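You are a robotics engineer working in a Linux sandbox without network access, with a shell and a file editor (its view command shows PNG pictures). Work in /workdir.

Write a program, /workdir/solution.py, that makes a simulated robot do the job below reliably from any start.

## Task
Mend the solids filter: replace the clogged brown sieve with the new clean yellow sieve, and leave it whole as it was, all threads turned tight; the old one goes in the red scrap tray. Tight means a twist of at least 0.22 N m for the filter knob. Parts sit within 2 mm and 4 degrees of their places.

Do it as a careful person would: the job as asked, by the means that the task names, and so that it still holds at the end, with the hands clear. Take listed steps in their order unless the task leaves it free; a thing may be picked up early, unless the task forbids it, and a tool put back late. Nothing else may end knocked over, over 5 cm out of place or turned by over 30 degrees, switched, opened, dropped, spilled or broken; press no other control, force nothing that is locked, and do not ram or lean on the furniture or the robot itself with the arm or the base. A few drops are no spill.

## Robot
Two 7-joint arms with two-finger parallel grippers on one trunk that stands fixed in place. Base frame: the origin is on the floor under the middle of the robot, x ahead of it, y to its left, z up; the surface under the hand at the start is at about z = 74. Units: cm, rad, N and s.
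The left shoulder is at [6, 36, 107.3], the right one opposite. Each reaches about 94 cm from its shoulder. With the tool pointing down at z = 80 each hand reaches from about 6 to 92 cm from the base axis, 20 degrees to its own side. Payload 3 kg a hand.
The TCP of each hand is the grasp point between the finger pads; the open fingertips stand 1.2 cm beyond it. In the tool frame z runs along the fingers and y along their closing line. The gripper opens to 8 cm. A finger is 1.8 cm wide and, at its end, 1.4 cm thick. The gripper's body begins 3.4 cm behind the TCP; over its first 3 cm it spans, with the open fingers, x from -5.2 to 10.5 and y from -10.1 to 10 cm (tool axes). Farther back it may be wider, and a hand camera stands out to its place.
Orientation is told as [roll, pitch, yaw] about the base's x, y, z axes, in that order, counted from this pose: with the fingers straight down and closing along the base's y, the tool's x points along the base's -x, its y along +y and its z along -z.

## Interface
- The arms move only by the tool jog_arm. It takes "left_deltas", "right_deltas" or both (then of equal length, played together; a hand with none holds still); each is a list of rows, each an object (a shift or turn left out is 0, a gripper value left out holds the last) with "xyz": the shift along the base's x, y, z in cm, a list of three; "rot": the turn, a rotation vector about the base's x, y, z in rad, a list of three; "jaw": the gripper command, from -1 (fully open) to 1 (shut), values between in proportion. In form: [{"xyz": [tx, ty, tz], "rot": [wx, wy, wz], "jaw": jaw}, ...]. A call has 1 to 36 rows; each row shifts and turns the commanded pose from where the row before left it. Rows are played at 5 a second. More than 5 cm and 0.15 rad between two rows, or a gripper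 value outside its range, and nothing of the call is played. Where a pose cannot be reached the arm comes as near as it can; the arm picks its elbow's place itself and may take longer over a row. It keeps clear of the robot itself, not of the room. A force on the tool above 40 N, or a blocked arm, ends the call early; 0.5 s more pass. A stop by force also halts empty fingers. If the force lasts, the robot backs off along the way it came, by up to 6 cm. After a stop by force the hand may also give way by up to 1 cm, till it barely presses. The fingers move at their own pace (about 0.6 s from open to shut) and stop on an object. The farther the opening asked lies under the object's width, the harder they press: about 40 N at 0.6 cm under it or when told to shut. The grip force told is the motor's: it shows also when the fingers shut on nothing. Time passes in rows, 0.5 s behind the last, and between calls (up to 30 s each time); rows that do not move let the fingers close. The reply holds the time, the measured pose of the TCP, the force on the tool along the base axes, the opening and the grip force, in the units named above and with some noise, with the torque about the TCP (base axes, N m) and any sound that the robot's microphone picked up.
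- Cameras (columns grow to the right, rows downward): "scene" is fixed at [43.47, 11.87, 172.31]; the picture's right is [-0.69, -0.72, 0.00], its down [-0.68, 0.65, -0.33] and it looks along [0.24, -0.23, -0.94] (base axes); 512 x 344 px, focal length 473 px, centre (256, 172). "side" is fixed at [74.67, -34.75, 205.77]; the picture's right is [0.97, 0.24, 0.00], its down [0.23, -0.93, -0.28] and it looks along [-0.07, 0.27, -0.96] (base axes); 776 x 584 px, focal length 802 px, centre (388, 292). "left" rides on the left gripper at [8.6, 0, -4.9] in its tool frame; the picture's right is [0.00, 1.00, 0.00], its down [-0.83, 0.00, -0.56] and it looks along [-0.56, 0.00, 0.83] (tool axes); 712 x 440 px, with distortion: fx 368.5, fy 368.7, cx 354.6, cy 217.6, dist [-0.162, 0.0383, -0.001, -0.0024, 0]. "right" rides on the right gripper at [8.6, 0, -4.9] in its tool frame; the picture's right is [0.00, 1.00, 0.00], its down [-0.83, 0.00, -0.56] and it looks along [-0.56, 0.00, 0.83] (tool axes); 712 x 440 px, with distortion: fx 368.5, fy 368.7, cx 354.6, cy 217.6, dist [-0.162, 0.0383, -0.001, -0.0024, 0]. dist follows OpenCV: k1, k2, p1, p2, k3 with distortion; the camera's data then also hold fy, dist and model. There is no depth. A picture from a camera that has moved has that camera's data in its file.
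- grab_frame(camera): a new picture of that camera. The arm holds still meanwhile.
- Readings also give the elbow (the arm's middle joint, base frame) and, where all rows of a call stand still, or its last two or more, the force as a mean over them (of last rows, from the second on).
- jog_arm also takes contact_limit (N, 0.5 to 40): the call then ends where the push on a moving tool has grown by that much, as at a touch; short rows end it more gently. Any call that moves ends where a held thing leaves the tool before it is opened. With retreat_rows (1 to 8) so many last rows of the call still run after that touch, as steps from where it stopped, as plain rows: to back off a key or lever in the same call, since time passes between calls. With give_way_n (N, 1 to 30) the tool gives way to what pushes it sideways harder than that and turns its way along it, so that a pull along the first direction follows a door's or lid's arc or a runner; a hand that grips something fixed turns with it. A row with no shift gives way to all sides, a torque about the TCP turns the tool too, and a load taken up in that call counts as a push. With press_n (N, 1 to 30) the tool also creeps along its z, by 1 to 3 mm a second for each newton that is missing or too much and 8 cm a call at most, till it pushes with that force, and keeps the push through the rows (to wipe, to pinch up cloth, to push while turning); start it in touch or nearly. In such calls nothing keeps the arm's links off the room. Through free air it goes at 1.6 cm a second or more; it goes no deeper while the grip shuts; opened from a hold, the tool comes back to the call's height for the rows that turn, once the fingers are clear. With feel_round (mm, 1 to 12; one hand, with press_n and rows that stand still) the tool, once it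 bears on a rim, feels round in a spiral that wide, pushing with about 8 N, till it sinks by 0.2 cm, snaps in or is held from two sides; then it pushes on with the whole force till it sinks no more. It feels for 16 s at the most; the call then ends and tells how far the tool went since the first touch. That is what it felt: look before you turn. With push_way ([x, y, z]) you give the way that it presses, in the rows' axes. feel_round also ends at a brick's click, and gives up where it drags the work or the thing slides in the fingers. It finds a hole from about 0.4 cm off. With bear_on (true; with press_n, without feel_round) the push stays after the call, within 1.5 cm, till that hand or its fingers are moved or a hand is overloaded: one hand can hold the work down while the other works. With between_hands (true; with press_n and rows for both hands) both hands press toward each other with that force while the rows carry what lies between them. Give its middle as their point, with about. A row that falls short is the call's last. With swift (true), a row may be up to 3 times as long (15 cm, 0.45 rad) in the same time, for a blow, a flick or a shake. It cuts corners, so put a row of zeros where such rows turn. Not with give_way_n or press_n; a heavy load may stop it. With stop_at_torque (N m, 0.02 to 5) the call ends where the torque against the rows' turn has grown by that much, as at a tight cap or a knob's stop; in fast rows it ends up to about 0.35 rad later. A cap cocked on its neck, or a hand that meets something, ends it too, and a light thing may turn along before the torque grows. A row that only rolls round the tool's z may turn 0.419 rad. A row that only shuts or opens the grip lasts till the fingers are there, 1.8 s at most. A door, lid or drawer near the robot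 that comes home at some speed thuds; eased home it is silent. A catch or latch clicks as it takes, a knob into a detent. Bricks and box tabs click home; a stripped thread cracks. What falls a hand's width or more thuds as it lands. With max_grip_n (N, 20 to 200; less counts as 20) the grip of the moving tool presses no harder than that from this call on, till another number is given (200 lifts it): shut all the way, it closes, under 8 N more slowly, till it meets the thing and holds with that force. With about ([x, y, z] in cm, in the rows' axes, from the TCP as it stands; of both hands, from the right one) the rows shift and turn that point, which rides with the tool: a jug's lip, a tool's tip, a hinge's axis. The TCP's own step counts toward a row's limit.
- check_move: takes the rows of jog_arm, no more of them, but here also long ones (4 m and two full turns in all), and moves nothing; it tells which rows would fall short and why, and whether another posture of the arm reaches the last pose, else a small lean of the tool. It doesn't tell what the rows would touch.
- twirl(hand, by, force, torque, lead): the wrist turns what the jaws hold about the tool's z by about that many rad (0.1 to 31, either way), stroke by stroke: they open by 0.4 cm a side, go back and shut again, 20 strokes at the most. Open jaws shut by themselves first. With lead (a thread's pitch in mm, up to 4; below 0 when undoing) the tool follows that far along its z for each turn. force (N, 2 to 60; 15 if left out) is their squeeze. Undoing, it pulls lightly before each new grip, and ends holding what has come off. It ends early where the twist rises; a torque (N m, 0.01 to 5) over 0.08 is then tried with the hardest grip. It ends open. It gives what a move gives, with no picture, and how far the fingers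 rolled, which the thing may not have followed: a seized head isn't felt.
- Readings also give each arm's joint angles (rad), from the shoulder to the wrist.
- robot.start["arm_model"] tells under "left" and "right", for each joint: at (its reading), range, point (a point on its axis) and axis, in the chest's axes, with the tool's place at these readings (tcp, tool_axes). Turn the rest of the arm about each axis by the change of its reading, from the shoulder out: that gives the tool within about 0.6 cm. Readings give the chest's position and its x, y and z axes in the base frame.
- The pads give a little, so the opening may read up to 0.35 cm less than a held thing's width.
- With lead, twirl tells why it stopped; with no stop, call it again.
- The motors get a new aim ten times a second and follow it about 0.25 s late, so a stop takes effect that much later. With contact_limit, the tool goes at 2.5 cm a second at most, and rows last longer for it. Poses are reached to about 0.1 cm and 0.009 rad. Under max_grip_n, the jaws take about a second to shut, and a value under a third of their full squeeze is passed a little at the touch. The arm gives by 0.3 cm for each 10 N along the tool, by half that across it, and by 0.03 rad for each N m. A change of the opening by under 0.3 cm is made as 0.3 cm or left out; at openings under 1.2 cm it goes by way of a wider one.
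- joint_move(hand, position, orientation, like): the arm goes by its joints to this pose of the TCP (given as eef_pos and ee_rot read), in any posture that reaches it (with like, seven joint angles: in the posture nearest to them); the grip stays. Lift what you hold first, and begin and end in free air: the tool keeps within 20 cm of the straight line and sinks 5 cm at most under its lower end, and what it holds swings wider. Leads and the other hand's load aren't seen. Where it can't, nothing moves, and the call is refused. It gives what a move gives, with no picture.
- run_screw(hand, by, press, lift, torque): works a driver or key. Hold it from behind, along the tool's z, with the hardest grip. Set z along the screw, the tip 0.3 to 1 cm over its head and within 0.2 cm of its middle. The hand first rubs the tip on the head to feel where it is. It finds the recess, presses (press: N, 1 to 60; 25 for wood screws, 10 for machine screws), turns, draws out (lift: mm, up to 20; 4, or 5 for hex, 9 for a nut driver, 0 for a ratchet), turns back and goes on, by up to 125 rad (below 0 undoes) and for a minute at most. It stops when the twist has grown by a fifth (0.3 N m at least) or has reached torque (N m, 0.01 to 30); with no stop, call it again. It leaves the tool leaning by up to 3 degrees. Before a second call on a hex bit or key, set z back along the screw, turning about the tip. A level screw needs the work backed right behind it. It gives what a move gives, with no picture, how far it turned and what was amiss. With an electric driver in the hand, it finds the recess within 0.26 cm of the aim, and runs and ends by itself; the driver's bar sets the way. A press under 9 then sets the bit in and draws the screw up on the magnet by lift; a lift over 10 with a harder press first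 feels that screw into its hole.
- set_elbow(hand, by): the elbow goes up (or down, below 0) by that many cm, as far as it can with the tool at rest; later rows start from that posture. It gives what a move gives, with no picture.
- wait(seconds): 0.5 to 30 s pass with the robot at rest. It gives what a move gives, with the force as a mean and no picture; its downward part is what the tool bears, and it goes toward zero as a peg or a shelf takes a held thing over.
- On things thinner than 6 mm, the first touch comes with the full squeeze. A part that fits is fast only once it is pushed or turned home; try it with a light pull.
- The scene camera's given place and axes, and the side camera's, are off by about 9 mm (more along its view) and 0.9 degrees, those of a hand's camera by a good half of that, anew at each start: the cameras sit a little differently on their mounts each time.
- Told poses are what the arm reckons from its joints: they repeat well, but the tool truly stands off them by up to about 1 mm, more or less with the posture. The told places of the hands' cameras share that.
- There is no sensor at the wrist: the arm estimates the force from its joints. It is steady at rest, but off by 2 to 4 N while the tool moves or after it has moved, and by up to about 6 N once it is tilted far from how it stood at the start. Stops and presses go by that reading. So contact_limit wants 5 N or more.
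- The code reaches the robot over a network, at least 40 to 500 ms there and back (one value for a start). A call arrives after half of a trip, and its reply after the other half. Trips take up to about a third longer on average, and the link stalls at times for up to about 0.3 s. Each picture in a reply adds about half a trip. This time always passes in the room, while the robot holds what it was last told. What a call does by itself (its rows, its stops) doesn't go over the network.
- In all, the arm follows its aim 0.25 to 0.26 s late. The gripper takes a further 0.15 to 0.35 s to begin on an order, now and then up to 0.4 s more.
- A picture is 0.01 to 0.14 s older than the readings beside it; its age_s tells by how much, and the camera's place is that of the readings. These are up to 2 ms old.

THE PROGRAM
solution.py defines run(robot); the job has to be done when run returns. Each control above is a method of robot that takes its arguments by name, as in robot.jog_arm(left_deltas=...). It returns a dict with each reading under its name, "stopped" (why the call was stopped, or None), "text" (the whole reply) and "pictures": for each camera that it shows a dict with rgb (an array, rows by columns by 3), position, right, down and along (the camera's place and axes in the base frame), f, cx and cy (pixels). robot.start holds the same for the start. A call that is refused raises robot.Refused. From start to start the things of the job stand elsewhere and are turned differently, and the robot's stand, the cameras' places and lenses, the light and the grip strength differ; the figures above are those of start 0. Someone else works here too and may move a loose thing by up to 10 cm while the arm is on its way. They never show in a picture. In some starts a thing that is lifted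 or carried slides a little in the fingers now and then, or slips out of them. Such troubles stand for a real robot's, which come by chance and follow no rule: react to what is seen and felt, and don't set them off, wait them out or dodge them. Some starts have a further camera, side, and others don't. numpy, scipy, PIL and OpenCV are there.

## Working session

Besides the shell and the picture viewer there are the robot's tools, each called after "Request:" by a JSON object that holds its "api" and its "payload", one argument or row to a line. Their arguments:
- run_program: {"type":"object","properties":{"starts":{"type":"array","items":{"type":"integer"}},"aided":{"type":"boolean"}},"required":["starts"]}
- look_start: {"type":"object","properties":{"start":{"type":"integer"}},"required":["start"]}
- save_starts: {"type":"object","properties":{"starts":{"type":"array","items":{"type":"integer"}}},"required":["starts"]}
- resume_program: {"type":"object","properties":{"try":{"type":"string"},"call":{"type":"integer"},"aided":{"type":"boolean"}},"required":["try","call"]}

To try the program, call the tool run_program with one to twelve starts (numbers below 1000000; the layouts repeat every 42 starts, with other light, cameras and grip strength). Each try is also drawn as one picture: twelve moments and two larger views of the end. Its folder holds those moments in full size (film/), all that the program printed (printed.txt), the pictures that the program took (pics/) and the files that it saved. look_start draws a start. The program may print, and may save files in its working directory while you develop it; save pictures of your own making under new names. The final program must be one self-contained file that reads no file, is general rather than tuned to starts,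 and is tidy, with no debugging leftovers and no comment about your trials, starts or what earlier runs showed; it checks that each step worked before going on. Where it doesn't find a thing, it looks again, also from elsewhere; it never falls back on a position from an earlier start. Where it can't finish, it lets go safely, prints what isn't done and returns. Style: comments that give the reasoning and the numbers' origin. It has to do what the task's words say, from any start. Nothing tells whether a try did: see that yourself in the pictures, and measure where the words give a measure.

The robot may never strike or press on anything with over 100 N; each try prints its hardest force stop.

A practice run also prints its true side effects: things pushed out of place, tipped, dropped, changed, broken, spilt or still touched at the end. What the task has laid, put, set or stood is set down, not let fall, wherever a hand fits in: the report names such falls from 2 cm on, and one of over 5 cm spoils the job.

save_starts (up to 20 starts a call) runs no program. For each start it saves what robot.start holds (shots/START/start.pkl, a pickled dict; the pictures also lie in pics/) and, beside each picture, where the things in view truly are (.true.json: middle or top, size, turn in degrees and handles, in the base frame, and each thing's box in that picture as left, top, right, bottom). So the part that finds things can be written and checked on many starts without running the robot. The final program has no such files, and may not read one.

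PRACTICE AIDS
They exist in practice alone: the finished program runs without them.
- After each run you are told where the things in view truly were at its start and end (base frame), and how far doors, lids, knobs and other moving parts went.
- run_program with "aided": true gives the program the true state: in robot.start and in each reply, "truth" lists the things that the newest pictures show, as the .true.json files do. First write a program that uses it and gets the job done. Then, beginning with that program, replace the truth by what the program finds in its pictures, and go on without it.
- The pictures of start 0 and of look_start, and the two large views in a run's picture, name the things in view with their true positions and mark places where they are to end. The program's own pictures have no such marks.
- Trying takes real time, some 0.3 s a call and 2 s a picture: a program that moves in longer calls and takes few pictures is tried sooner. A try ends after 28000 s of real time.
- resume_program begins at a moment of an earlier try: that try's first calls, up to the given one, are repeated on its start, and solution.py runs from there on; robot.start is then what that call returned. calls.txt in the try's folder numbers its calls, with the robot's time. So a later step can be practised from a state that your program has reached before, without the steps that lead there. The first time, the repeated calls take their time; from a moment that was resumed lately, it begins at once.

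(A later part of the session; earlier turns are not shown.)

```bash
cd /workdir && wc -l src/*.py && cat src/a_vision.py
```

```text
  431 src/a_vision.py
  262 src/b_hand.py
  633 src/c_job.py
   48 src/d_exp.py
   21 src/d_full_old.py
 1395 total
"""Change the sieve of the solids filter.

The filter is a stack on a threaded rod: sieve, baffle, lid, knob. It is taken
apart from the top, the brown sieve is set into the scrap tray, the yellow one
goes onto the rod, and the stack is built up again and screwed tight.

Everything is found in the hand cameras' pictures by fitting the edges of the
parts. Lengths are in cm, angles in rad, forces in N.
"""
import copy
import math
from collections import namedtuple

import cv2
import numpy as np
from scipy.spatial.transform import Rotation

UP = np.array([0.0, 0.0, 1.0])


class Setback(Exception):
    """A step did not go as it should."""


# --------------------------------------------------------------------- poses

def turn(vector):
    return Rotation.from_rotvec(vector).as_matrix()


def turn_vector(matrix):
    return Rotation.from_matrix(matrix).as_rotvec()


def wrap(angle, period=2 * math.pi):
    return (angle + period / 2) % period - period / 2


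def apart(a, b):
    """Distance as seen from above."""
    return math.hypot(a[0] - b[0], a[1] - b[1])


class Pose:
    """A place p and the axes R of a thing; called, it carries points along."""

    def __init__(self, p, R=np.eye(3)):
        self.p, self.R = np.array(p, float), R

    def __call__(self, points):
        return points @ self.R.T + self.p

    def __matmul__(self, other):
        return Pose(self(other.p), self.R @ other.R)

    def inverse(self):
        return Pose(-self.p @ self.R, self.R.T)

    def nudged(self, step):
        return Pose(self.p + step[:3], turn(step[3:]) @ self.R)

    @property
    def yaw(self):
        return math.atan2(self.R[1, 0] - self.R[0, 1], self.R[0, 0] + self.R[1, 1])

    @property
    def tilt(self):
        return math.acos(np.clip(self.R[2, 2], -1, 1))


def upright(p, yaw=0.0):
    return Pose(p, turn(yaw * UP))


# -------------------------------------------------------------------- shapes
# An edge has a hue: the mix of red, green and blue that is stronger on its
# inner side than on its outer one. Bare metal mirrors its surroundings, so its
# edges may go either way.

LIGHT = np.array([1.0, 1.0, 1.0]) / 3
DARK = -LIGHT
YELLOW = np.array([0.5, 0.5, -1.0])
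BROWN = np.array([0.0, 1.0, -1.0])
BLUE = np.array([-1.0, 0.0, 1.0])
CYAN = np.array([0.0, 0.5, 0.5])
RED = np.array([1.0, -0.5, -0.5])
EITHER = np.zeros(3)

# Some edges only stand out on the side that faces the camera, or away from it.
NEAR, FAR, ALL = 1, -1, 0


def ring(radius, z, hue, side=ALL, lobes=0, depth=0.0):
    """Points, tangents, outward normals, hues and sides of a level circle."""
    count = 96 if lobes else int(np.clip(24 * radius, 18, 72))
    angle = np.arange(count) * 2 * math.pi / count
    out = np.stack([np.cos(angle), np.sin(angle), np.zeros(count)], 1)
    r = (radius + depth * np.cos(lobes * angle))[:, None]
    along = np.cross(UP, out) - out * (depth * lobes * np.sin(lobes * angle))[:, None] / r
    return out * r + z * UP, along, out, np.tile(hue, (count, 1)), np.full(count, side)


def bar(start, end, out, hue, side=ALL, count=8):
    """The same for a straight edge."""
    along = np.subtract(end, start) / math.dist(start, end)
    rows = [np.tile(np.asarray(v, float), (count, 1)) for v in (along, out, hue)]
    return np.linspace(start, end, count), *rows, np.full(count, side)


def copies(edge, *matrices):
    """A straight edge, turned or mirrored by each of the matrices."""
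    return [(*(v @ m.T for v in edge[:3]), *edge[3:]) for m in matrices]


class Shape:
    """The edges of a thing, with its foot at the origin.

    solids are tubes (inner radius, outer radius, bottom, top) that hide what
    lies behind them; period is the turn after which it looks the same again.
    """

    def __init__(self, name, edges, solids=(), period=0.0):
        self.name, self.solids, self.period = name, solids, period
        self.at, self.along, self.out, self.hue, self.side = map(np.concatenate, zip(*edges))

    def seen_from(self, eye):
        """Which edge points show from a place given in the shape's own axes."""
        sight = eye - self.at
        shown = self.side * np.sum(sight * self.out, 1) >= 0
        sight /= np.linalg.norm(sight, axis=1, keepdims=True)
        ray = self.at[:, None] + sight[:, None] * np.arange(0.15, 12, 0.1)[:, None]
        r, z = np.hypot(ray[..., 0], ray[..., 1]), ray[..., 2]
        for inner, outer, bottom, top in self.solids:
            shown &= ~((r > inner) & (r < outer) & (z > bottom) & (z < top)).any(1)
        return shown


# The sizes below were measured on the parts, in close views from several sides.
ROD_TOP = 12.5  # above the filter's foot
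QUARTERS = [turn(k * math.pi / 2 * UP) for k in range(4)]
BOWL_SOLIDS = [(4.4, 4.8, 0, 8.35), (0, 0.5, 0, ROD_TOP)]
BOWL_RIM = ring(5.02, 8.38, DARK, FAR)
THROUGH_LID = [BOWL_RIM, ring(5.16, 8.5, LIGHT, NEAR), ring(3.08, 7.5, -BLUE),
               ring(1.48, 9.77, -BLUE, NEAR)]
BOSS_SOLID = (0, 1.45, 9.8, 11.17)


def knob_outline(foot):
    return [ring(1.93, foot + 1.6, DARK, FAR, 12, 0.048),
            ring(1.93, foot + 0.59, DARK, NEAR, 12, 0.048)]


def sieve(name, hue, outside):
    return Shape(name,
                 [ring(3.99, 2.62, outside), ring(3.67, 2.62, DARK), ring(1.09, 4.8, hue),
                  ring(0.43, 4.8, -hue), ring(3.98, 0.14, outside, NEAR)],
                 [(3.72, 3.96, 0, 2.58), (0.5, 1.06, 0, 4.77)])


# The open bowl shows its rim with the black sealing ring in it.
OPEN_BOWL = Shape('open bowl',
                  [BOWL_RIM, ring(4.8, 8.53, DARK, NEAR), ring(4.55, 8.53, LIGHT),
                   ring(4.28, 8.38, DARK)], BOWL_SOLIDS)
LIDDED_BOWL = Shape('bowl with its lid', THROUGH_LID + [ring(1.48, 11.2, EITHER)],
                    BOWL_SOLIDS + [BOSS_SOLID])
WHOLE_FILTER = Shape('filter', THROUGH_LID + knob_outline(11.19),
                     BOWL_SOLIDS + [BOSS_SOLID, (0, 1.85, 11.85, 12.76)], math.pi / 6)
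CLOSED_BOWL = Shape('filter with its knob anywhere on the rod', THROUGH_LID,
                    BOWL_SOLIDS + [BOSS_SOLID, (0, 2.0, 11.2, 14.0)])
KNOB_SHAPE = Shape('knob', knob_outline(0) + [ring(0.41, 1.6, DARK)],
             [(0.5, 1.7, 0.62, 1.57)], math.pi / 6)
LID_EDGES = [ring(5.16, 0.67, CYAN, NEAR), ring(1.475, 3.3, EITHER), ring(1.475, 1.85, EITHER, NEAR),
             ring(0.44, 3.3, DARK)]
LID_SHAPE = Shape('lid', LID_EDGES + [ring(5.16, 1.5, CYAN, FAR)], [(0.5, 1.45, 1.88, 3.27)])
BAFFLE_SHAPE = Shape('baffle',
               [ring(4.08, 0.29, BLUE, FAR), ring(4.08, 0.22, BLUE, NEAR), ring(3.08, 0.26, -BLUE),
                ring(1.18, 1.8, CYAN), ring(0.435, 1.8, -CYAN)]
               + copies(bar((1.5, 0.4, 0.26), (2.8, 0.4, 0.26), (0, 1, 0), BLUE), *QUARTERS)
               + copies(bar((1.5, -0.4, 0.26), (2.8, -0.4, 0.26), (0, -1, 0), BLUE), *QUARTERS),
               [(0.5, 1.15, 0, 1.77)], math.pi / 2)
NEW_SIEVE_SHAPE = sieve('yellow sieve', YELLOW, YELLOW)
OLD_SIEVE_SHAPE = sieve('brown sieve', LIGHT, EITHER)
TRAY = Shape('scrap tray',
             [edge for z, side in ((2.9, FAR), (0.3, NEAR)) for edge in
              copies(bar((6.5, -6, z), (6.5, 6, z), (1, 0, 0), RED, side, 20), *QUARTERS[::2])
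              + copies(bar((-5, 7.5, z), (5, 7.5, z), (0, 1, 0), RED, side, 20), *QUARTERS[::2])],
             period=math.pi)

BOTH_FINGERS = np.eye(3), np.diag([1.0, -1.0, 1.0])


def pads(opening):
    """The outline of the dark finger pads that faces the camera, in tool axes."""
    y = opening / 2
    edges = [bar((0.85, y + 0.3, 0.958), (0.85, y + 0.85, 0.958), (0, 0, 1), DARK),
             bar((0.87, y + 0.945, 0.9), (0.9, y + 0.941, -0.3), (0, 1, 0), DARK),
             bar((0.6, y + 0.818, -0.6), (-0.6, y + 0.818, -0.6), (0, 1, 0), DARK),
             bar((-0.9, y + 0.3, -0.557), (-0.9, y + 0.8, -0.557), (-1, 0, 0), DARK)]
    return Shape('pads', [one for edge in edges for one in copies(edge, *BOTH_FINGERS)])


def finger_blocks(opening):
    """Corners of blocks that enclose the fingers: pad, shank and root."""
    outlines = [[(-0.1, 1.3), (1.5, 1.3), (1.5, -0.75), (-0.1, -0.75)],
                [(0.7, -0.3), (1.5, -0.3), (2.8, -2.4), (1.2, -2.4)],
                [(0.0, -2.4), (2.8, -2.4), (2.8, -3.4), (0.0, -3.4)]]
    return [np.array([(x, opening / 2 + y, z) for x in (-1.05, 1.05) for y, z in outline]) @ mirror
            for outline in outlines for mirror in BOTH_FINGERS]


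# -------------------------------------------------------------------- seeing

class View:
    """A hand camera's picture, with where the tool was when it was taken."""

    def __init__(self, picture, tool, opening, mount):
        self.lens = picture
        self.rgb = cv2.GaussianBlur(np.asarray(picture['rgb'], np.float32), (0, 0), 0.8)
        self.tool, self.opening, self.mount = tool, opening, mount
        self.blocks = [tool(block) for block in finger_blocks(opening)]

    @property
    def camera(self):
        return self.tool @ self.mount

    def project(self, points, mount=None):
        camera = self.tool @ (mount or self.mount)
        local = (points - camera.p) @ camera.R
        depth = np.maximum(local[..., 2], 0.1)
        x, y = local[..., 0] / depth, local[..., 1] / depth
        k1, k2, p1, p2, k3 = self.lens['dist']
        r2 = x * x + y * y
        radial = 1 + r2 * (k1 + r2 * (k2 + r2 * k3))
        u = x * radial + 2 * p1 * x * y + p2 * (r2 + 2 * x * x)
        v = y * radial + 2 * p2 * x * y + p1 * (r2 + 2 * y * y)
        return np.stack([self.lens['f'] * u + self.lens['cx'],
                         self.lens['fy'] * v + self.lens['cy']], -1)

    def clear_pixels(self, fingers=False):
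        """Where the room is seen: off the border, the fingers and what they hold."""
        clear = np.ones(self.rgb.shape[:2], np.uint8)
        for block in [] if fingers else self.blocks:
            corners = np.clip(self.project(block), -1e4, 1e4).astype(np.int32)
            cv2.fillConvexPoly(clear, cv2.convexHull(corners), 0)
        return cv2.erode(clear, np.ones((7, 7)), borderValue=0) > 0

    def only_red(self):
        """A copy that shows nothing but the outline of the largest red patch."""
        r, g, b = np.moveaxis(self.rgb, 2, 0)
        # Brown and yellow have more green than blue; red has not.
        red = (r - g > 12 + 2 * np.abs(g - b)) & (r > 1.25 * g)
        patches = cv2.findContours(red.astype(np.uint8), cv2.RETR_EXTERNAL, cv2.CHAIN_APPROX_SIMPLE)[0]
        view = copy.copy(self)
        view.rgb = np.zeros_like(self.rgb)
        if patches:
            cv2.fillConvexPoly(view.rgb, cv2.convexHull(max(patches, key=cv2.contourArea)), (100, 0, 0))
        view.rgb = cv2.GaussianBlur(view.rgb, (0, 0), 1.0)
        return view

    def outline(self, points, along, out):
        """Pixels of edge points, and the outward normals there."""
        pixel = self.project(points)
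        normal = (self.project(points + 0.02 * along) - pixel)[..., ::-1] * (1, -1)
        outward = np.sum((self.project(points + 0.02 * out) - pixel) * normal, -1, keepdims=True)
        length = np.linalg.norm(normal, axis=-1, keepdims=True) + 1e-9
        return pixel, normal * np.sign(outward) / length


def pick_pixels(image, pixel):
    u = np.clip(pixel[..., 0] + 0.5, 0, image.shape[1] - 1).astype(int)
    v = np.clip(pixel[..., 1] + 0.5, 0, image.shape[0] - 1).astype(int)
    return image[v, u]


def grid(centre, radius, step):
    """Level places within a radius of the centre."""
    line = np.arange(-radius, radius + step / 2, step)
    offsets = np.array([(x, y, 0) for x in line for y in line])
    return offsets[np.linalg.norm(offsets, axis=1) <= radius] + centre


def scan(view, shape, places, turns, step):
    """Score from -1 to 1 of the shape in each turn (rows) and place (columns).

    An edge point counts where the picture changes across it in the right hue
    and direction. Faint and strong edges count alike from about 8 grey levels
    on, so that a strong foreign edge cannot outweigh a whole faint outline.
    """
    eye = view.camera.p
    pixels_per_step = step * view.lens['f'] / np.linalg.norm(places.mean(0) - eye)
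    blur = max(1.0, 0.45 * pixels_per_step)
    smooth = cv2.GaussianBlur(view.rgb, (0, 0), blur)
    slope = np.stack(np.gradient(smooth, axis=(1, 0)), 2) * 2.5 * blur
    clear = view.clear_pixels(shape.name == 'pads')
    some = slice(None, None, 1 + len(shape.at) // 130)
    either = ~shape.hue[some].any(1)
    hue = np.where(either[:, None], LIGHT, shape.hue[some])
    scores = []
    for R in turns:
        at, along, out = (v[some] @ R.T for v in (shape.at, shape.along, shape.out))
        for chunk in np.array_split(places, 1 + len(places) // 500):
            points = chunk[:, None] + at
            facing = shape.side[some] * np.sum((eye - points) * out, -1) >= 0
            pixel, normal = view.outline(points, along, out)
            change = np.einsum('mnac,nc->mna', pick_pixels(slope, pixel), hue)
            agree = -np.sum(change * normal, -1) / np.sqrt(np.sum(change ** 2, -1) + 16)
            agree = np.where(either, np.abs(agree), agree) ** 3
            seen = facing & pick_pixels(clear, pixel)
            scores.append((agree * seen).sum(1) / np.maximum(seen.sum(1), 0.6 * facing.sum(1)))
    return np.concatenate(scores).reshape(len(turns), -1)


Match = namedtuple('Match', 'points pixel normal weight')


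def match_edges(view, shape, pose, reach):
    """For each edge point that shows, the picture's best edge within reach pixels."""
    points = pose(shape.at)
    pixel, normal = view.outline(points, shape.along @ pose.R.T, shape.out @ pose.R.T)
    shown = shape.seen_from(pose.inverse()(view.camera.p))
    shown &= pick_pixels(view.clear_pixels(shape.name == 'pads'), pixel)
    points, pixel, normal, hue = points[shown], pixel[shown], normal[shown], shape.hue[shown]
    if not shown.any():
        return Match(points, pixel, normal, np.zeros(0))

    # Colour profiles across the edge in half pixels, each five pixels broad.
    steps = np.arange(-reach - 1, reach + 1.1, 0.5)
    profile = 0
    for aside in range(-2, 3):
        middle = pixel + aside * normal[:, ::-1] * (1, -1)
        where = (middle[:, None] + steps[:, None] * normal[:, None]).astype(np.float32)
        profile = profile + cv2.remap(view.rgb, where, None, cv2.INTER_LINEAR,
                                      borderMode=cv2.BORDER_REPLICATE) / 5
    jump, steps = profile[:, :-4] - profile[:, 4:], steps[2:-2]
    strength = np.where(hue.any(1)[:, None], np.einsum('nsc,nc->ns', jump, hue),
                        np.linalg.norm(jump, axis=2) / math.sqrt(3))

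    # The peak, preferring near ones, refined by a parabola through three samples.
    peak = np.argmax(strength * np.exp(-0.25 * (steps / reach) ** 2), 1)
    inner = np.clip(peak, 1, len(steps) - 2)
    before, top, after = (strength[np.arange(len(peak)), inner + k] for k in (-1, 0, 1))
    bend = np.minimum(before - 2 * top + after, -1e-6)
    offset = steps[inner] + 0.5 * np.clip((before - after) / (2 * bend), -1, 1)
    # Grain makes steps of up to 3 grey levels; from 13 on an edge is beyond doubt.
    weight = np.where(peak == inner, np.clip((top - 3) / 10, 0, 1), 0)
    return Match(points, pixel + offset[:, None] * normal, normal, weight)


Fit = namedtuple('Fit', 'pose support')


def fit(views, shape, pose, spread, reaches=(6, 4, 3, 2, 2), mount_spread=None):
    """Move the shape onto the edges in the views (robust least squares).

    spread is how far each of the three shifts and three turns may be off
    beforehand. With mount_spread, the camera's seat on the hand is fitted
    along, held also by the finger pads, and is left in the views. The support
    is the share of edge points that end within a pixel of a real edge.
    """
    mount = views[0].mount
    spread = np.concatenate([spread, np.zeros(6) if mount_spread is None else mount_spread])
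    free = np.flatnonzero(spread)
    state = np.zeros(12)
    for reach in reaches:
        now = pose.nudged(state[:6])
        terms = [(view, match_edges(view, shape, now, reach), True) for view in views]
        if mount_spread is not None:
            terms += [(view, match_edges(view, pads(view.opening), view.tool, reach), False)
                      for view in views]
        weight = np.concatenate([found.weight for _, found, _ in terms])

        def misses(x):
            shift, seat = pose.nudged(x[:6]) @ now.inverse(), mount.nudged(x[6:])
            return np.concatenate([
                np.sum((view.project(shift(found.points) if moves else found.points, seat)
                        - found.pixel) * found.normal, 1) for view, found, moves in terms])

        for _ in range(3):
            miss = misses(state)
            slope = np.stack([misses(state + 1e-4 * np.eye(12)[k]) - miss for k in free], 1) / 1e-4
            weighted = slope.T * weight ** 2 / (1 + (4 * miss / reach) ** 2)
            prior = spread[free] ** -2.0
            state[free] -= np.linalg.solve(weighted @ slope + np.diag(prior),
                                           weighted @ miss + prior * state[free])
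        if mount_spread is not None:
            for view in views:
                view.mount = mount.nudged(state[6:])
    good = (np.abs(misses(state)) < 1) & (weight > 0.1)
    return Fit(pose.nudged(state[:6]), good.sum() / max(len(good), 0.25 * len(shape.at)))


def search(view, shape, centre, radius, slack=0.15):
    """The best fit of the shape standing upright within a radius of the centre.

    slack is how far the height of its foot may differ from the centre's.
    """
    step = 0.5 if shape is TRAY else 0.3 if radius > 15 else 0.2
    places = grid(centre, radius, step)
    if radius > 5:  # a wide search leaves out what is not in sight or, for the tray, not red
        pixel = view.project(places)
        likely = pick_pixels(view.rgb @ RED > 20 if shape is TRAY else view.clear_pixels(), pixel)
        places = places[likely] if likely.any() else places[:1]
    yaws = np.arange(0, shape.period or 1, min(shape.period / 6, 0.1) or 1)
    turns = [turn(yaw * UP) for yaw in yaws]
    # Only the tray's outline changes much with its turn.
    scores = scan(view, shape, places, turns if shape is TRAY else turns[:1], step).max(0)
    spread = 1, 1, slack, 0, 0, 0.2 * bool(shape.period)
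    best = Fit(Pose(centre), 0.0)
    for _ in range(3):
        place = places[np.argmax(scores)]
        scores[np.linalg.norm(places - place, axis=1) < 1.0] = -1
        yaw = yaws[np.argmax(scan(view, shape, place[None], turns, step))]
        found = fit([view], shape, upright(place, yaw), spread)
        best = max(best, found, key=lambda f: f.support)
    return best


def mount_by_pads(view):
    """The camera's seat, shifted to where the finger pads look as they do in the view."""
    shifts = np.concatenate([grid(z * UP, 1.8, 0.12) for z in np.arange(-2.2, 2.3, 0.14)])
    scores = scan(view, pads(view.opening), view.tool(-shifts), [view.tool.R], 0.12)
    return Pose(view.mount.p + shifts[np.argmax(scores)], view.mount.R)


def is_bare(view, centre, radius):
    """Whether a patch of the table is in sight and free of edges."""
    pixel = view.project(grid(centre, radius, 0.08))
    seen = pick_pixels(view.clear_pixels(), pixel)
    smooth = cv2.GaussianBlur(view.rgb, (0, 0), 1.2)
    slope = np.hypot(*np.gradient(smooth, axis=(0, 1))).max(2)
    return seen.mean() > 0.5 and np.mean(pick_pixels(slope, pixel)[seen] > 3.5) < 0.01
```

```bash
cd /workdir && cat src/b_hand.py
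```

```text
# --------------------------------------------------------------------- hands

FINGERS_DOWN = np.diag([-1.0, 1.0, -1.0])
OPEN = 8.0
SQUEEZE = 30       # ample for these light parts, and for the knob's twist
ROW_SHIFT = 4.5    # just under the limits of a row: 5 cm, 0.15 rad, 0.419 rad in a pure roll
ROW_TURN = 0.145
ROW_ROLL = 0.41
AT_EASE = 0.55     # with this margin in its posture, the arm follows a straight way calmly

# grasp: the part's pose in tool axes; askew: it was not standing flat when it was gripped
Load = namedtuple('Load', 'part width grasp askew', defaults=[False])


def attitude(heading, lean=0.0):
    """Tool axes for fingers that lean from straight down; leaning lifts the camera's side."""
    return turn(heading * UP) @ turn((0, lean, 0)) @ FINGERS_DOWN


def heading_of(R):
    return math.atan2(-R[0, 1], R[1, 1])


def swing_between(a, b):
    """The shortest turn vector that takes direction a to direction b."""
    axis = np.cross(a, b)
    return axis * math.atan2(np.linalg.norm(axis), a @ b) / (np.linalg.norm(axis) + 1e-12)


def roll_between(a, b):
    """The roll about z that is left from axes a to axes b after that swing."""
    return Pose((0, 0, 0), (turn(swing_between(a[:, 2], b[:, 2])) @ a).T @ b).yaw


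def camera_axes(picture):
    return turn(turn_vector(np.stack([picture[k] for k in ('right', 'down', 'along')], 1)))


def raised(pose, by):
    return Pose(pose.p + by * UP, pose.R)


def hand_hull(opening):
    """Points about 1 cm apart through the fingers, palm, cable box and camera."""
    boxes = [((-0.9, 0.9), (opening / 2, opening / 2 + 1.4), (-1.0, 1.2)),
             ((-1.0, 1.0), (opening / 2, opening / 2 + 2.8), (-3.4, -1.0)),
             ((-2.0, 2.0), (0, 10.2), (-6.4, -3.4)),
             ((-3.5, 3.5), (0, 10.2), (-12.0, -6.4)),
             ((-5.2, 10.5), (0, 3.0), (-9.0, -3.4))]
    half = np.concatenate([
        np.stack(np.meshgrid(*(np.linspace(a, b, math.ceil(b - a) + 1) for a, b in box)), -1)
        .reshape(-1, 3) for box in boxes])
    return np.concatenate([half @ mirror for mirror in BOTH_FINGERS])


class Linkage:
    """An arm's seven joints, to foresee its posture."""

    def __init__(self, model, chest):
        self.at, self.axes, self.range = (np.array(model[key]) for key in ('at', 'axis', 'range'))
        self.points = np.add(model['point'], chest)
        self.tool = Pose(np.add(model['tcp'], chest), turn(turn_vector(np.transpose(model['tool_axes']))))
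        self.wrist_sense = np.sign(self.axes[6] @ self.tool.R[:, 2])

    def posture(self, goal):
        """The joint angles for a tool pose with the elbow up (third joint at 0), or None."""
        angles, middle = self.at.copy(), self.range[6].mean()
        angles[6] += self.wrist_sense * roll_between(self.tool.R, goal.R)
        for _ in range(40):  # damped Newton steps; 30 cm weigh as much as 1 rad
            link, lines = Pose((0, 0, 0)), []
            for point, axis, R in zip(self.points, self.axes,
                                      turn(self.axes * (angles - self.at)[:, None])):
                lines.append((link(point), link.R @ axis))
                link = link @ Pose(point - R @ point, R)
            tool, (points, axes) = link @ self.tool, np.transpose(lines, (1, 0, 2))
            miss = np.r_[(goal.p - tool.p) / 30, turn_vector(goal.R @ tool.R.T), -angles[2]]
            if np.linalg.norm(miss) < 0.003:
                return np.r_[angles[:6], middle + wrap(angles[6] - middle)]
            slope = np.c_[np.cross(axes, tool.p - points) / 30, axes, np.arange(7) == 2]
            step = np.linalg.solve(slope @ slope.T + 1e-3 * np.eye(7), slope @ miss)
            angles += step / max(1, np.abs(step).max() / 0.4)
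        return None

    def ease(self, goal):
        """How far, in rad, the posture for a tool pose stays from trouble.

        With the hand in line with the forearm (sixth joint at 0), the wrist flips
        and throws the elbow out towards the side wall. The elbow is straight at 0.47.
        A joint's end is no trouble till it is reached, so it counts 0.3 rad less.
        """
        angles = self.posture(goal)
        if angles is None:
            return -1.0
        ends = np.minimum(angles - self.range[:, 0], self.range[:, 1] - angles).min()
        return min(angles[5], angles[3] - 0.47, ends + 0.3 if ends > 0 else ends)


class Hand:
    """One arm with its gripper and camera."""

    def __init__(self, robot, name):
        self.robot, self.name, self.reading = robot, name, robot.start
        self.arm = Linkage(robot.start['arm_model'][name], robot.start['chest position'])
        self.shoulder = self.arm.points[0]
        self.side = np.sign(self.shoulder[1])
        self.load = None
        self.calibrated = False
        self.knocks = 0  # how often the arm itself has met something

        # The camera sits up to 1.5 cm off its told seat; the pads show how.
        picture = robot.start['pictures'][name]
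        self.mount = self.pose.inverse() @ Pose(picture['position'], camera_axes(picture))
        self.told_axes = self.mount.R
        self.view = View(picture, self.pose, self.opening, self.mount)
        self.mount = self.view.mount = mount_by_pads(self.view)

    @property
    def pose(self):
        R = Rotation.from_euler('xyz', self.reading[self.name + '_ee_rot']).as_matrix()
        return Pose(self.reading[self.name + '_eef_pos'], R @ FINGERS_DOWN)

    @property
    def opening(self):
        return self.reading[self.name + '_grip_width']

    @property
    def borne(self):
        """The downward force on the tool."""
        return -self.reading[self.name + '_ft_force'][2]

    @property
    def roll_room(self):
        """The least and the greatest roll about the tool's z that the wrist has left."""
        angle = self.reading[self.name + '_joint angles'][6]
        return np.sort((self.arm.range[6] - angle) * self.arm.wrist_sense)

    def facing(self, place):
        """The heading at which a lean brings the wrist towards the shoulder."""
        return math.atan2(self.shoulder[1] - place[1], self.shoulder[0] - place[0])

    def note(self, reading):
        """Keep a reply; returns why its call was stopped, if it was."""
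        self.reading = reading
        self.knocks += 'leant on' in reading['text']
        if self.load and (self.opening < self.load.width - 0.6 or 'left the tool' in reading['text']):
            name, self.load = self.load.part.name, None
            raise Setback(f'the {name} has slipped out of the fingers')
        return reading['stopped']

    def jog(self, rows, **options):
        for first in range(0, len(rows), 36):
            deltas = {self.name + '_deltas': rows[first:first + 36]}
            stopped = self.note(self.robot.jog_arm(**deltas, **options))
            if stopped:
                return stopped
        return None

    def rows_to(self, goal, step=ROW_SHIFT):
        """A straight way to the goal, rolling the way round that the wrist allows."""
        start = self.pose
        swing, roll = swing_between(start.R[:, 2], goal.R[:, 2]), roll_between(start.R, goal.R)
        if abs(roll) > 0.5:
            middle = self.roll_room.mean()
            roll = middle + wrap(roll - middle)
        shift = goal.p - start.p
        count = max(1, math.ceil(np.linalg.norm(shift) / step),
                    math.ceil((np.linalg.norm(swing) + abs(roll)) / ROW_TURN))
        axes = [turn(swing * t) @ start.R @ turn(roll * t * UP) for t in np.linspace(0, 1, count + 1)]
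        return [{'xyz': (shift / count).tolist(), 'rot': turn_vector(b @ a.T).tolist()}
                for a, b in zip(axes, axes[1:])]

    def reaches(self, goal, rise=0.0):
        """Whether the arm gets to the goal by way of a point so far above it."""
        rows = self.rows_to(raised(goal, rise), 15)[:35] + [{'xyz': [0, 0, -rise]}]
        return 'fall short' not in self.robot.check_move(**{self.name + '_deltas': rows})['text']

    def go(self, goal, step=ROW_SHIFT, opening=None):
        """A move through free air, which has to arrive."""
        for _ in range(2):
            rows = self.rows_to(goal, step)
            if opening is not None:
                rows[0]['jaw'] = 1 - 2 * opening / OPEN
            self.arrive(self.jog(rows))
            if self.is_at(goal):
                return
        raise Setback(f'the {self.name} hand does not reach {goal.p.round(1)}')

    def swing_to(self, goal):
        """Go by the joints, ending with the elbow up; returns whether there was a way.

        On straight ways the elbow wanders, and the passage's walls are only 23 cm
        from the shoulders. The tool may sink by 5 cm on the way.
        """
        angles = self.arm.posture(goal)
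        if angles is None:
            return False
        orientation = Rotation.from_matrix(goal.R @ FINGERS_DOWN).as_euler('xyz')
        try:
            reply = self.robot.joint_move(hand=self.name, position=goal.p.tolist(),
                                          orientation=orientation.tolist(), like=angles.tolist())
        except self.robot.Refused:
            return False
        self.arrive(self.note(reply))
        return True

    def arrive(self, stopped):
        if stopped:
            raise Setback(f'the {self.name} hand was stopped on its way: {stopped}')

    def is_at(self, goal):
        miss = self.pose.inverse() @ goal
        return np.linalg.norm(miss.p) < 0.6 and np.linalg.norm(turn_vector(miss.R)) < 0.05

    def line_up(self, goal, within=0.06):
        """Get onto the goal more closely than the arm's usual 0.1 cm.

        The arm ignores the smallest steps, so each correction rides on a short hop.
        """
        self.go(goal, 2.0)
        for _ in range(4):
            shift, twist = goal.p - self.pose.p, turn_vector(goal.R @ self.pose.R.T)
            if np.linalg.norm(shift[:2]) < within and np.linalg.norm(twist) < 0.01:
                return
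            self.jog([{'xyz': (0.8 * shift + 0.3 * UP).tolist(), 'rot': (0.8 * twist).tolist()},
                      {'xyz': [0, 0, -0.3]}])

    def feel_to(self, z, step, force):
        """Straight up or down to a height, or till a touch; returns whether it touched.

        The arm stops 0.25 s late and gives 0.03 cm per N, so each 0.1 cm of a
        step adds about 4 N to the touch.
        """
        way = z - self.pose.p[2]
        count = max(1, math.ceil(abs(way) / step))
        return bool(self.jog([{'xyz': [0, 0, way / count]}] * count, contact_limit=force))

    def press(self, force, **options):
        """Push straight down for a moment."""
        self.jog([{}] * 5, press_n=force, push_way=[0, 0, -1], **options)

    def roll(self, angle):
        """Turn about the tool's z; positive is clockwise, seen from above."""
        count = max(1, math.ceil(abs(angle) / ROW_ROLL))
        self.jog([{'rot': (self.pose.R[:, 2] * angle / count).tolist()}] * count)

    def shut(self):
        self.jog([{'jaw': 1}], max_grip_n=SQUEEZE)

    def open(self, opening):
        self.load = None
        self.jog([{'jaw': 1 - 2 * min(opening, OPEN) / OPEN}])

    def look(self):
        """A picture once the arm has settled."""
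        self.note(self.robot.wait(seconds=0.5))
        picture = self.robot.grab_frame(camera=self.name)['pictures'][self.name]
        # The camera's axes are told more finely than the tool's.
        tool = Pose(self.pose.p, camera_axes(picture) @ self.told_axes.T)
        self.view = View(picture, tool, self.opening, self.mount)
        return self.view
```

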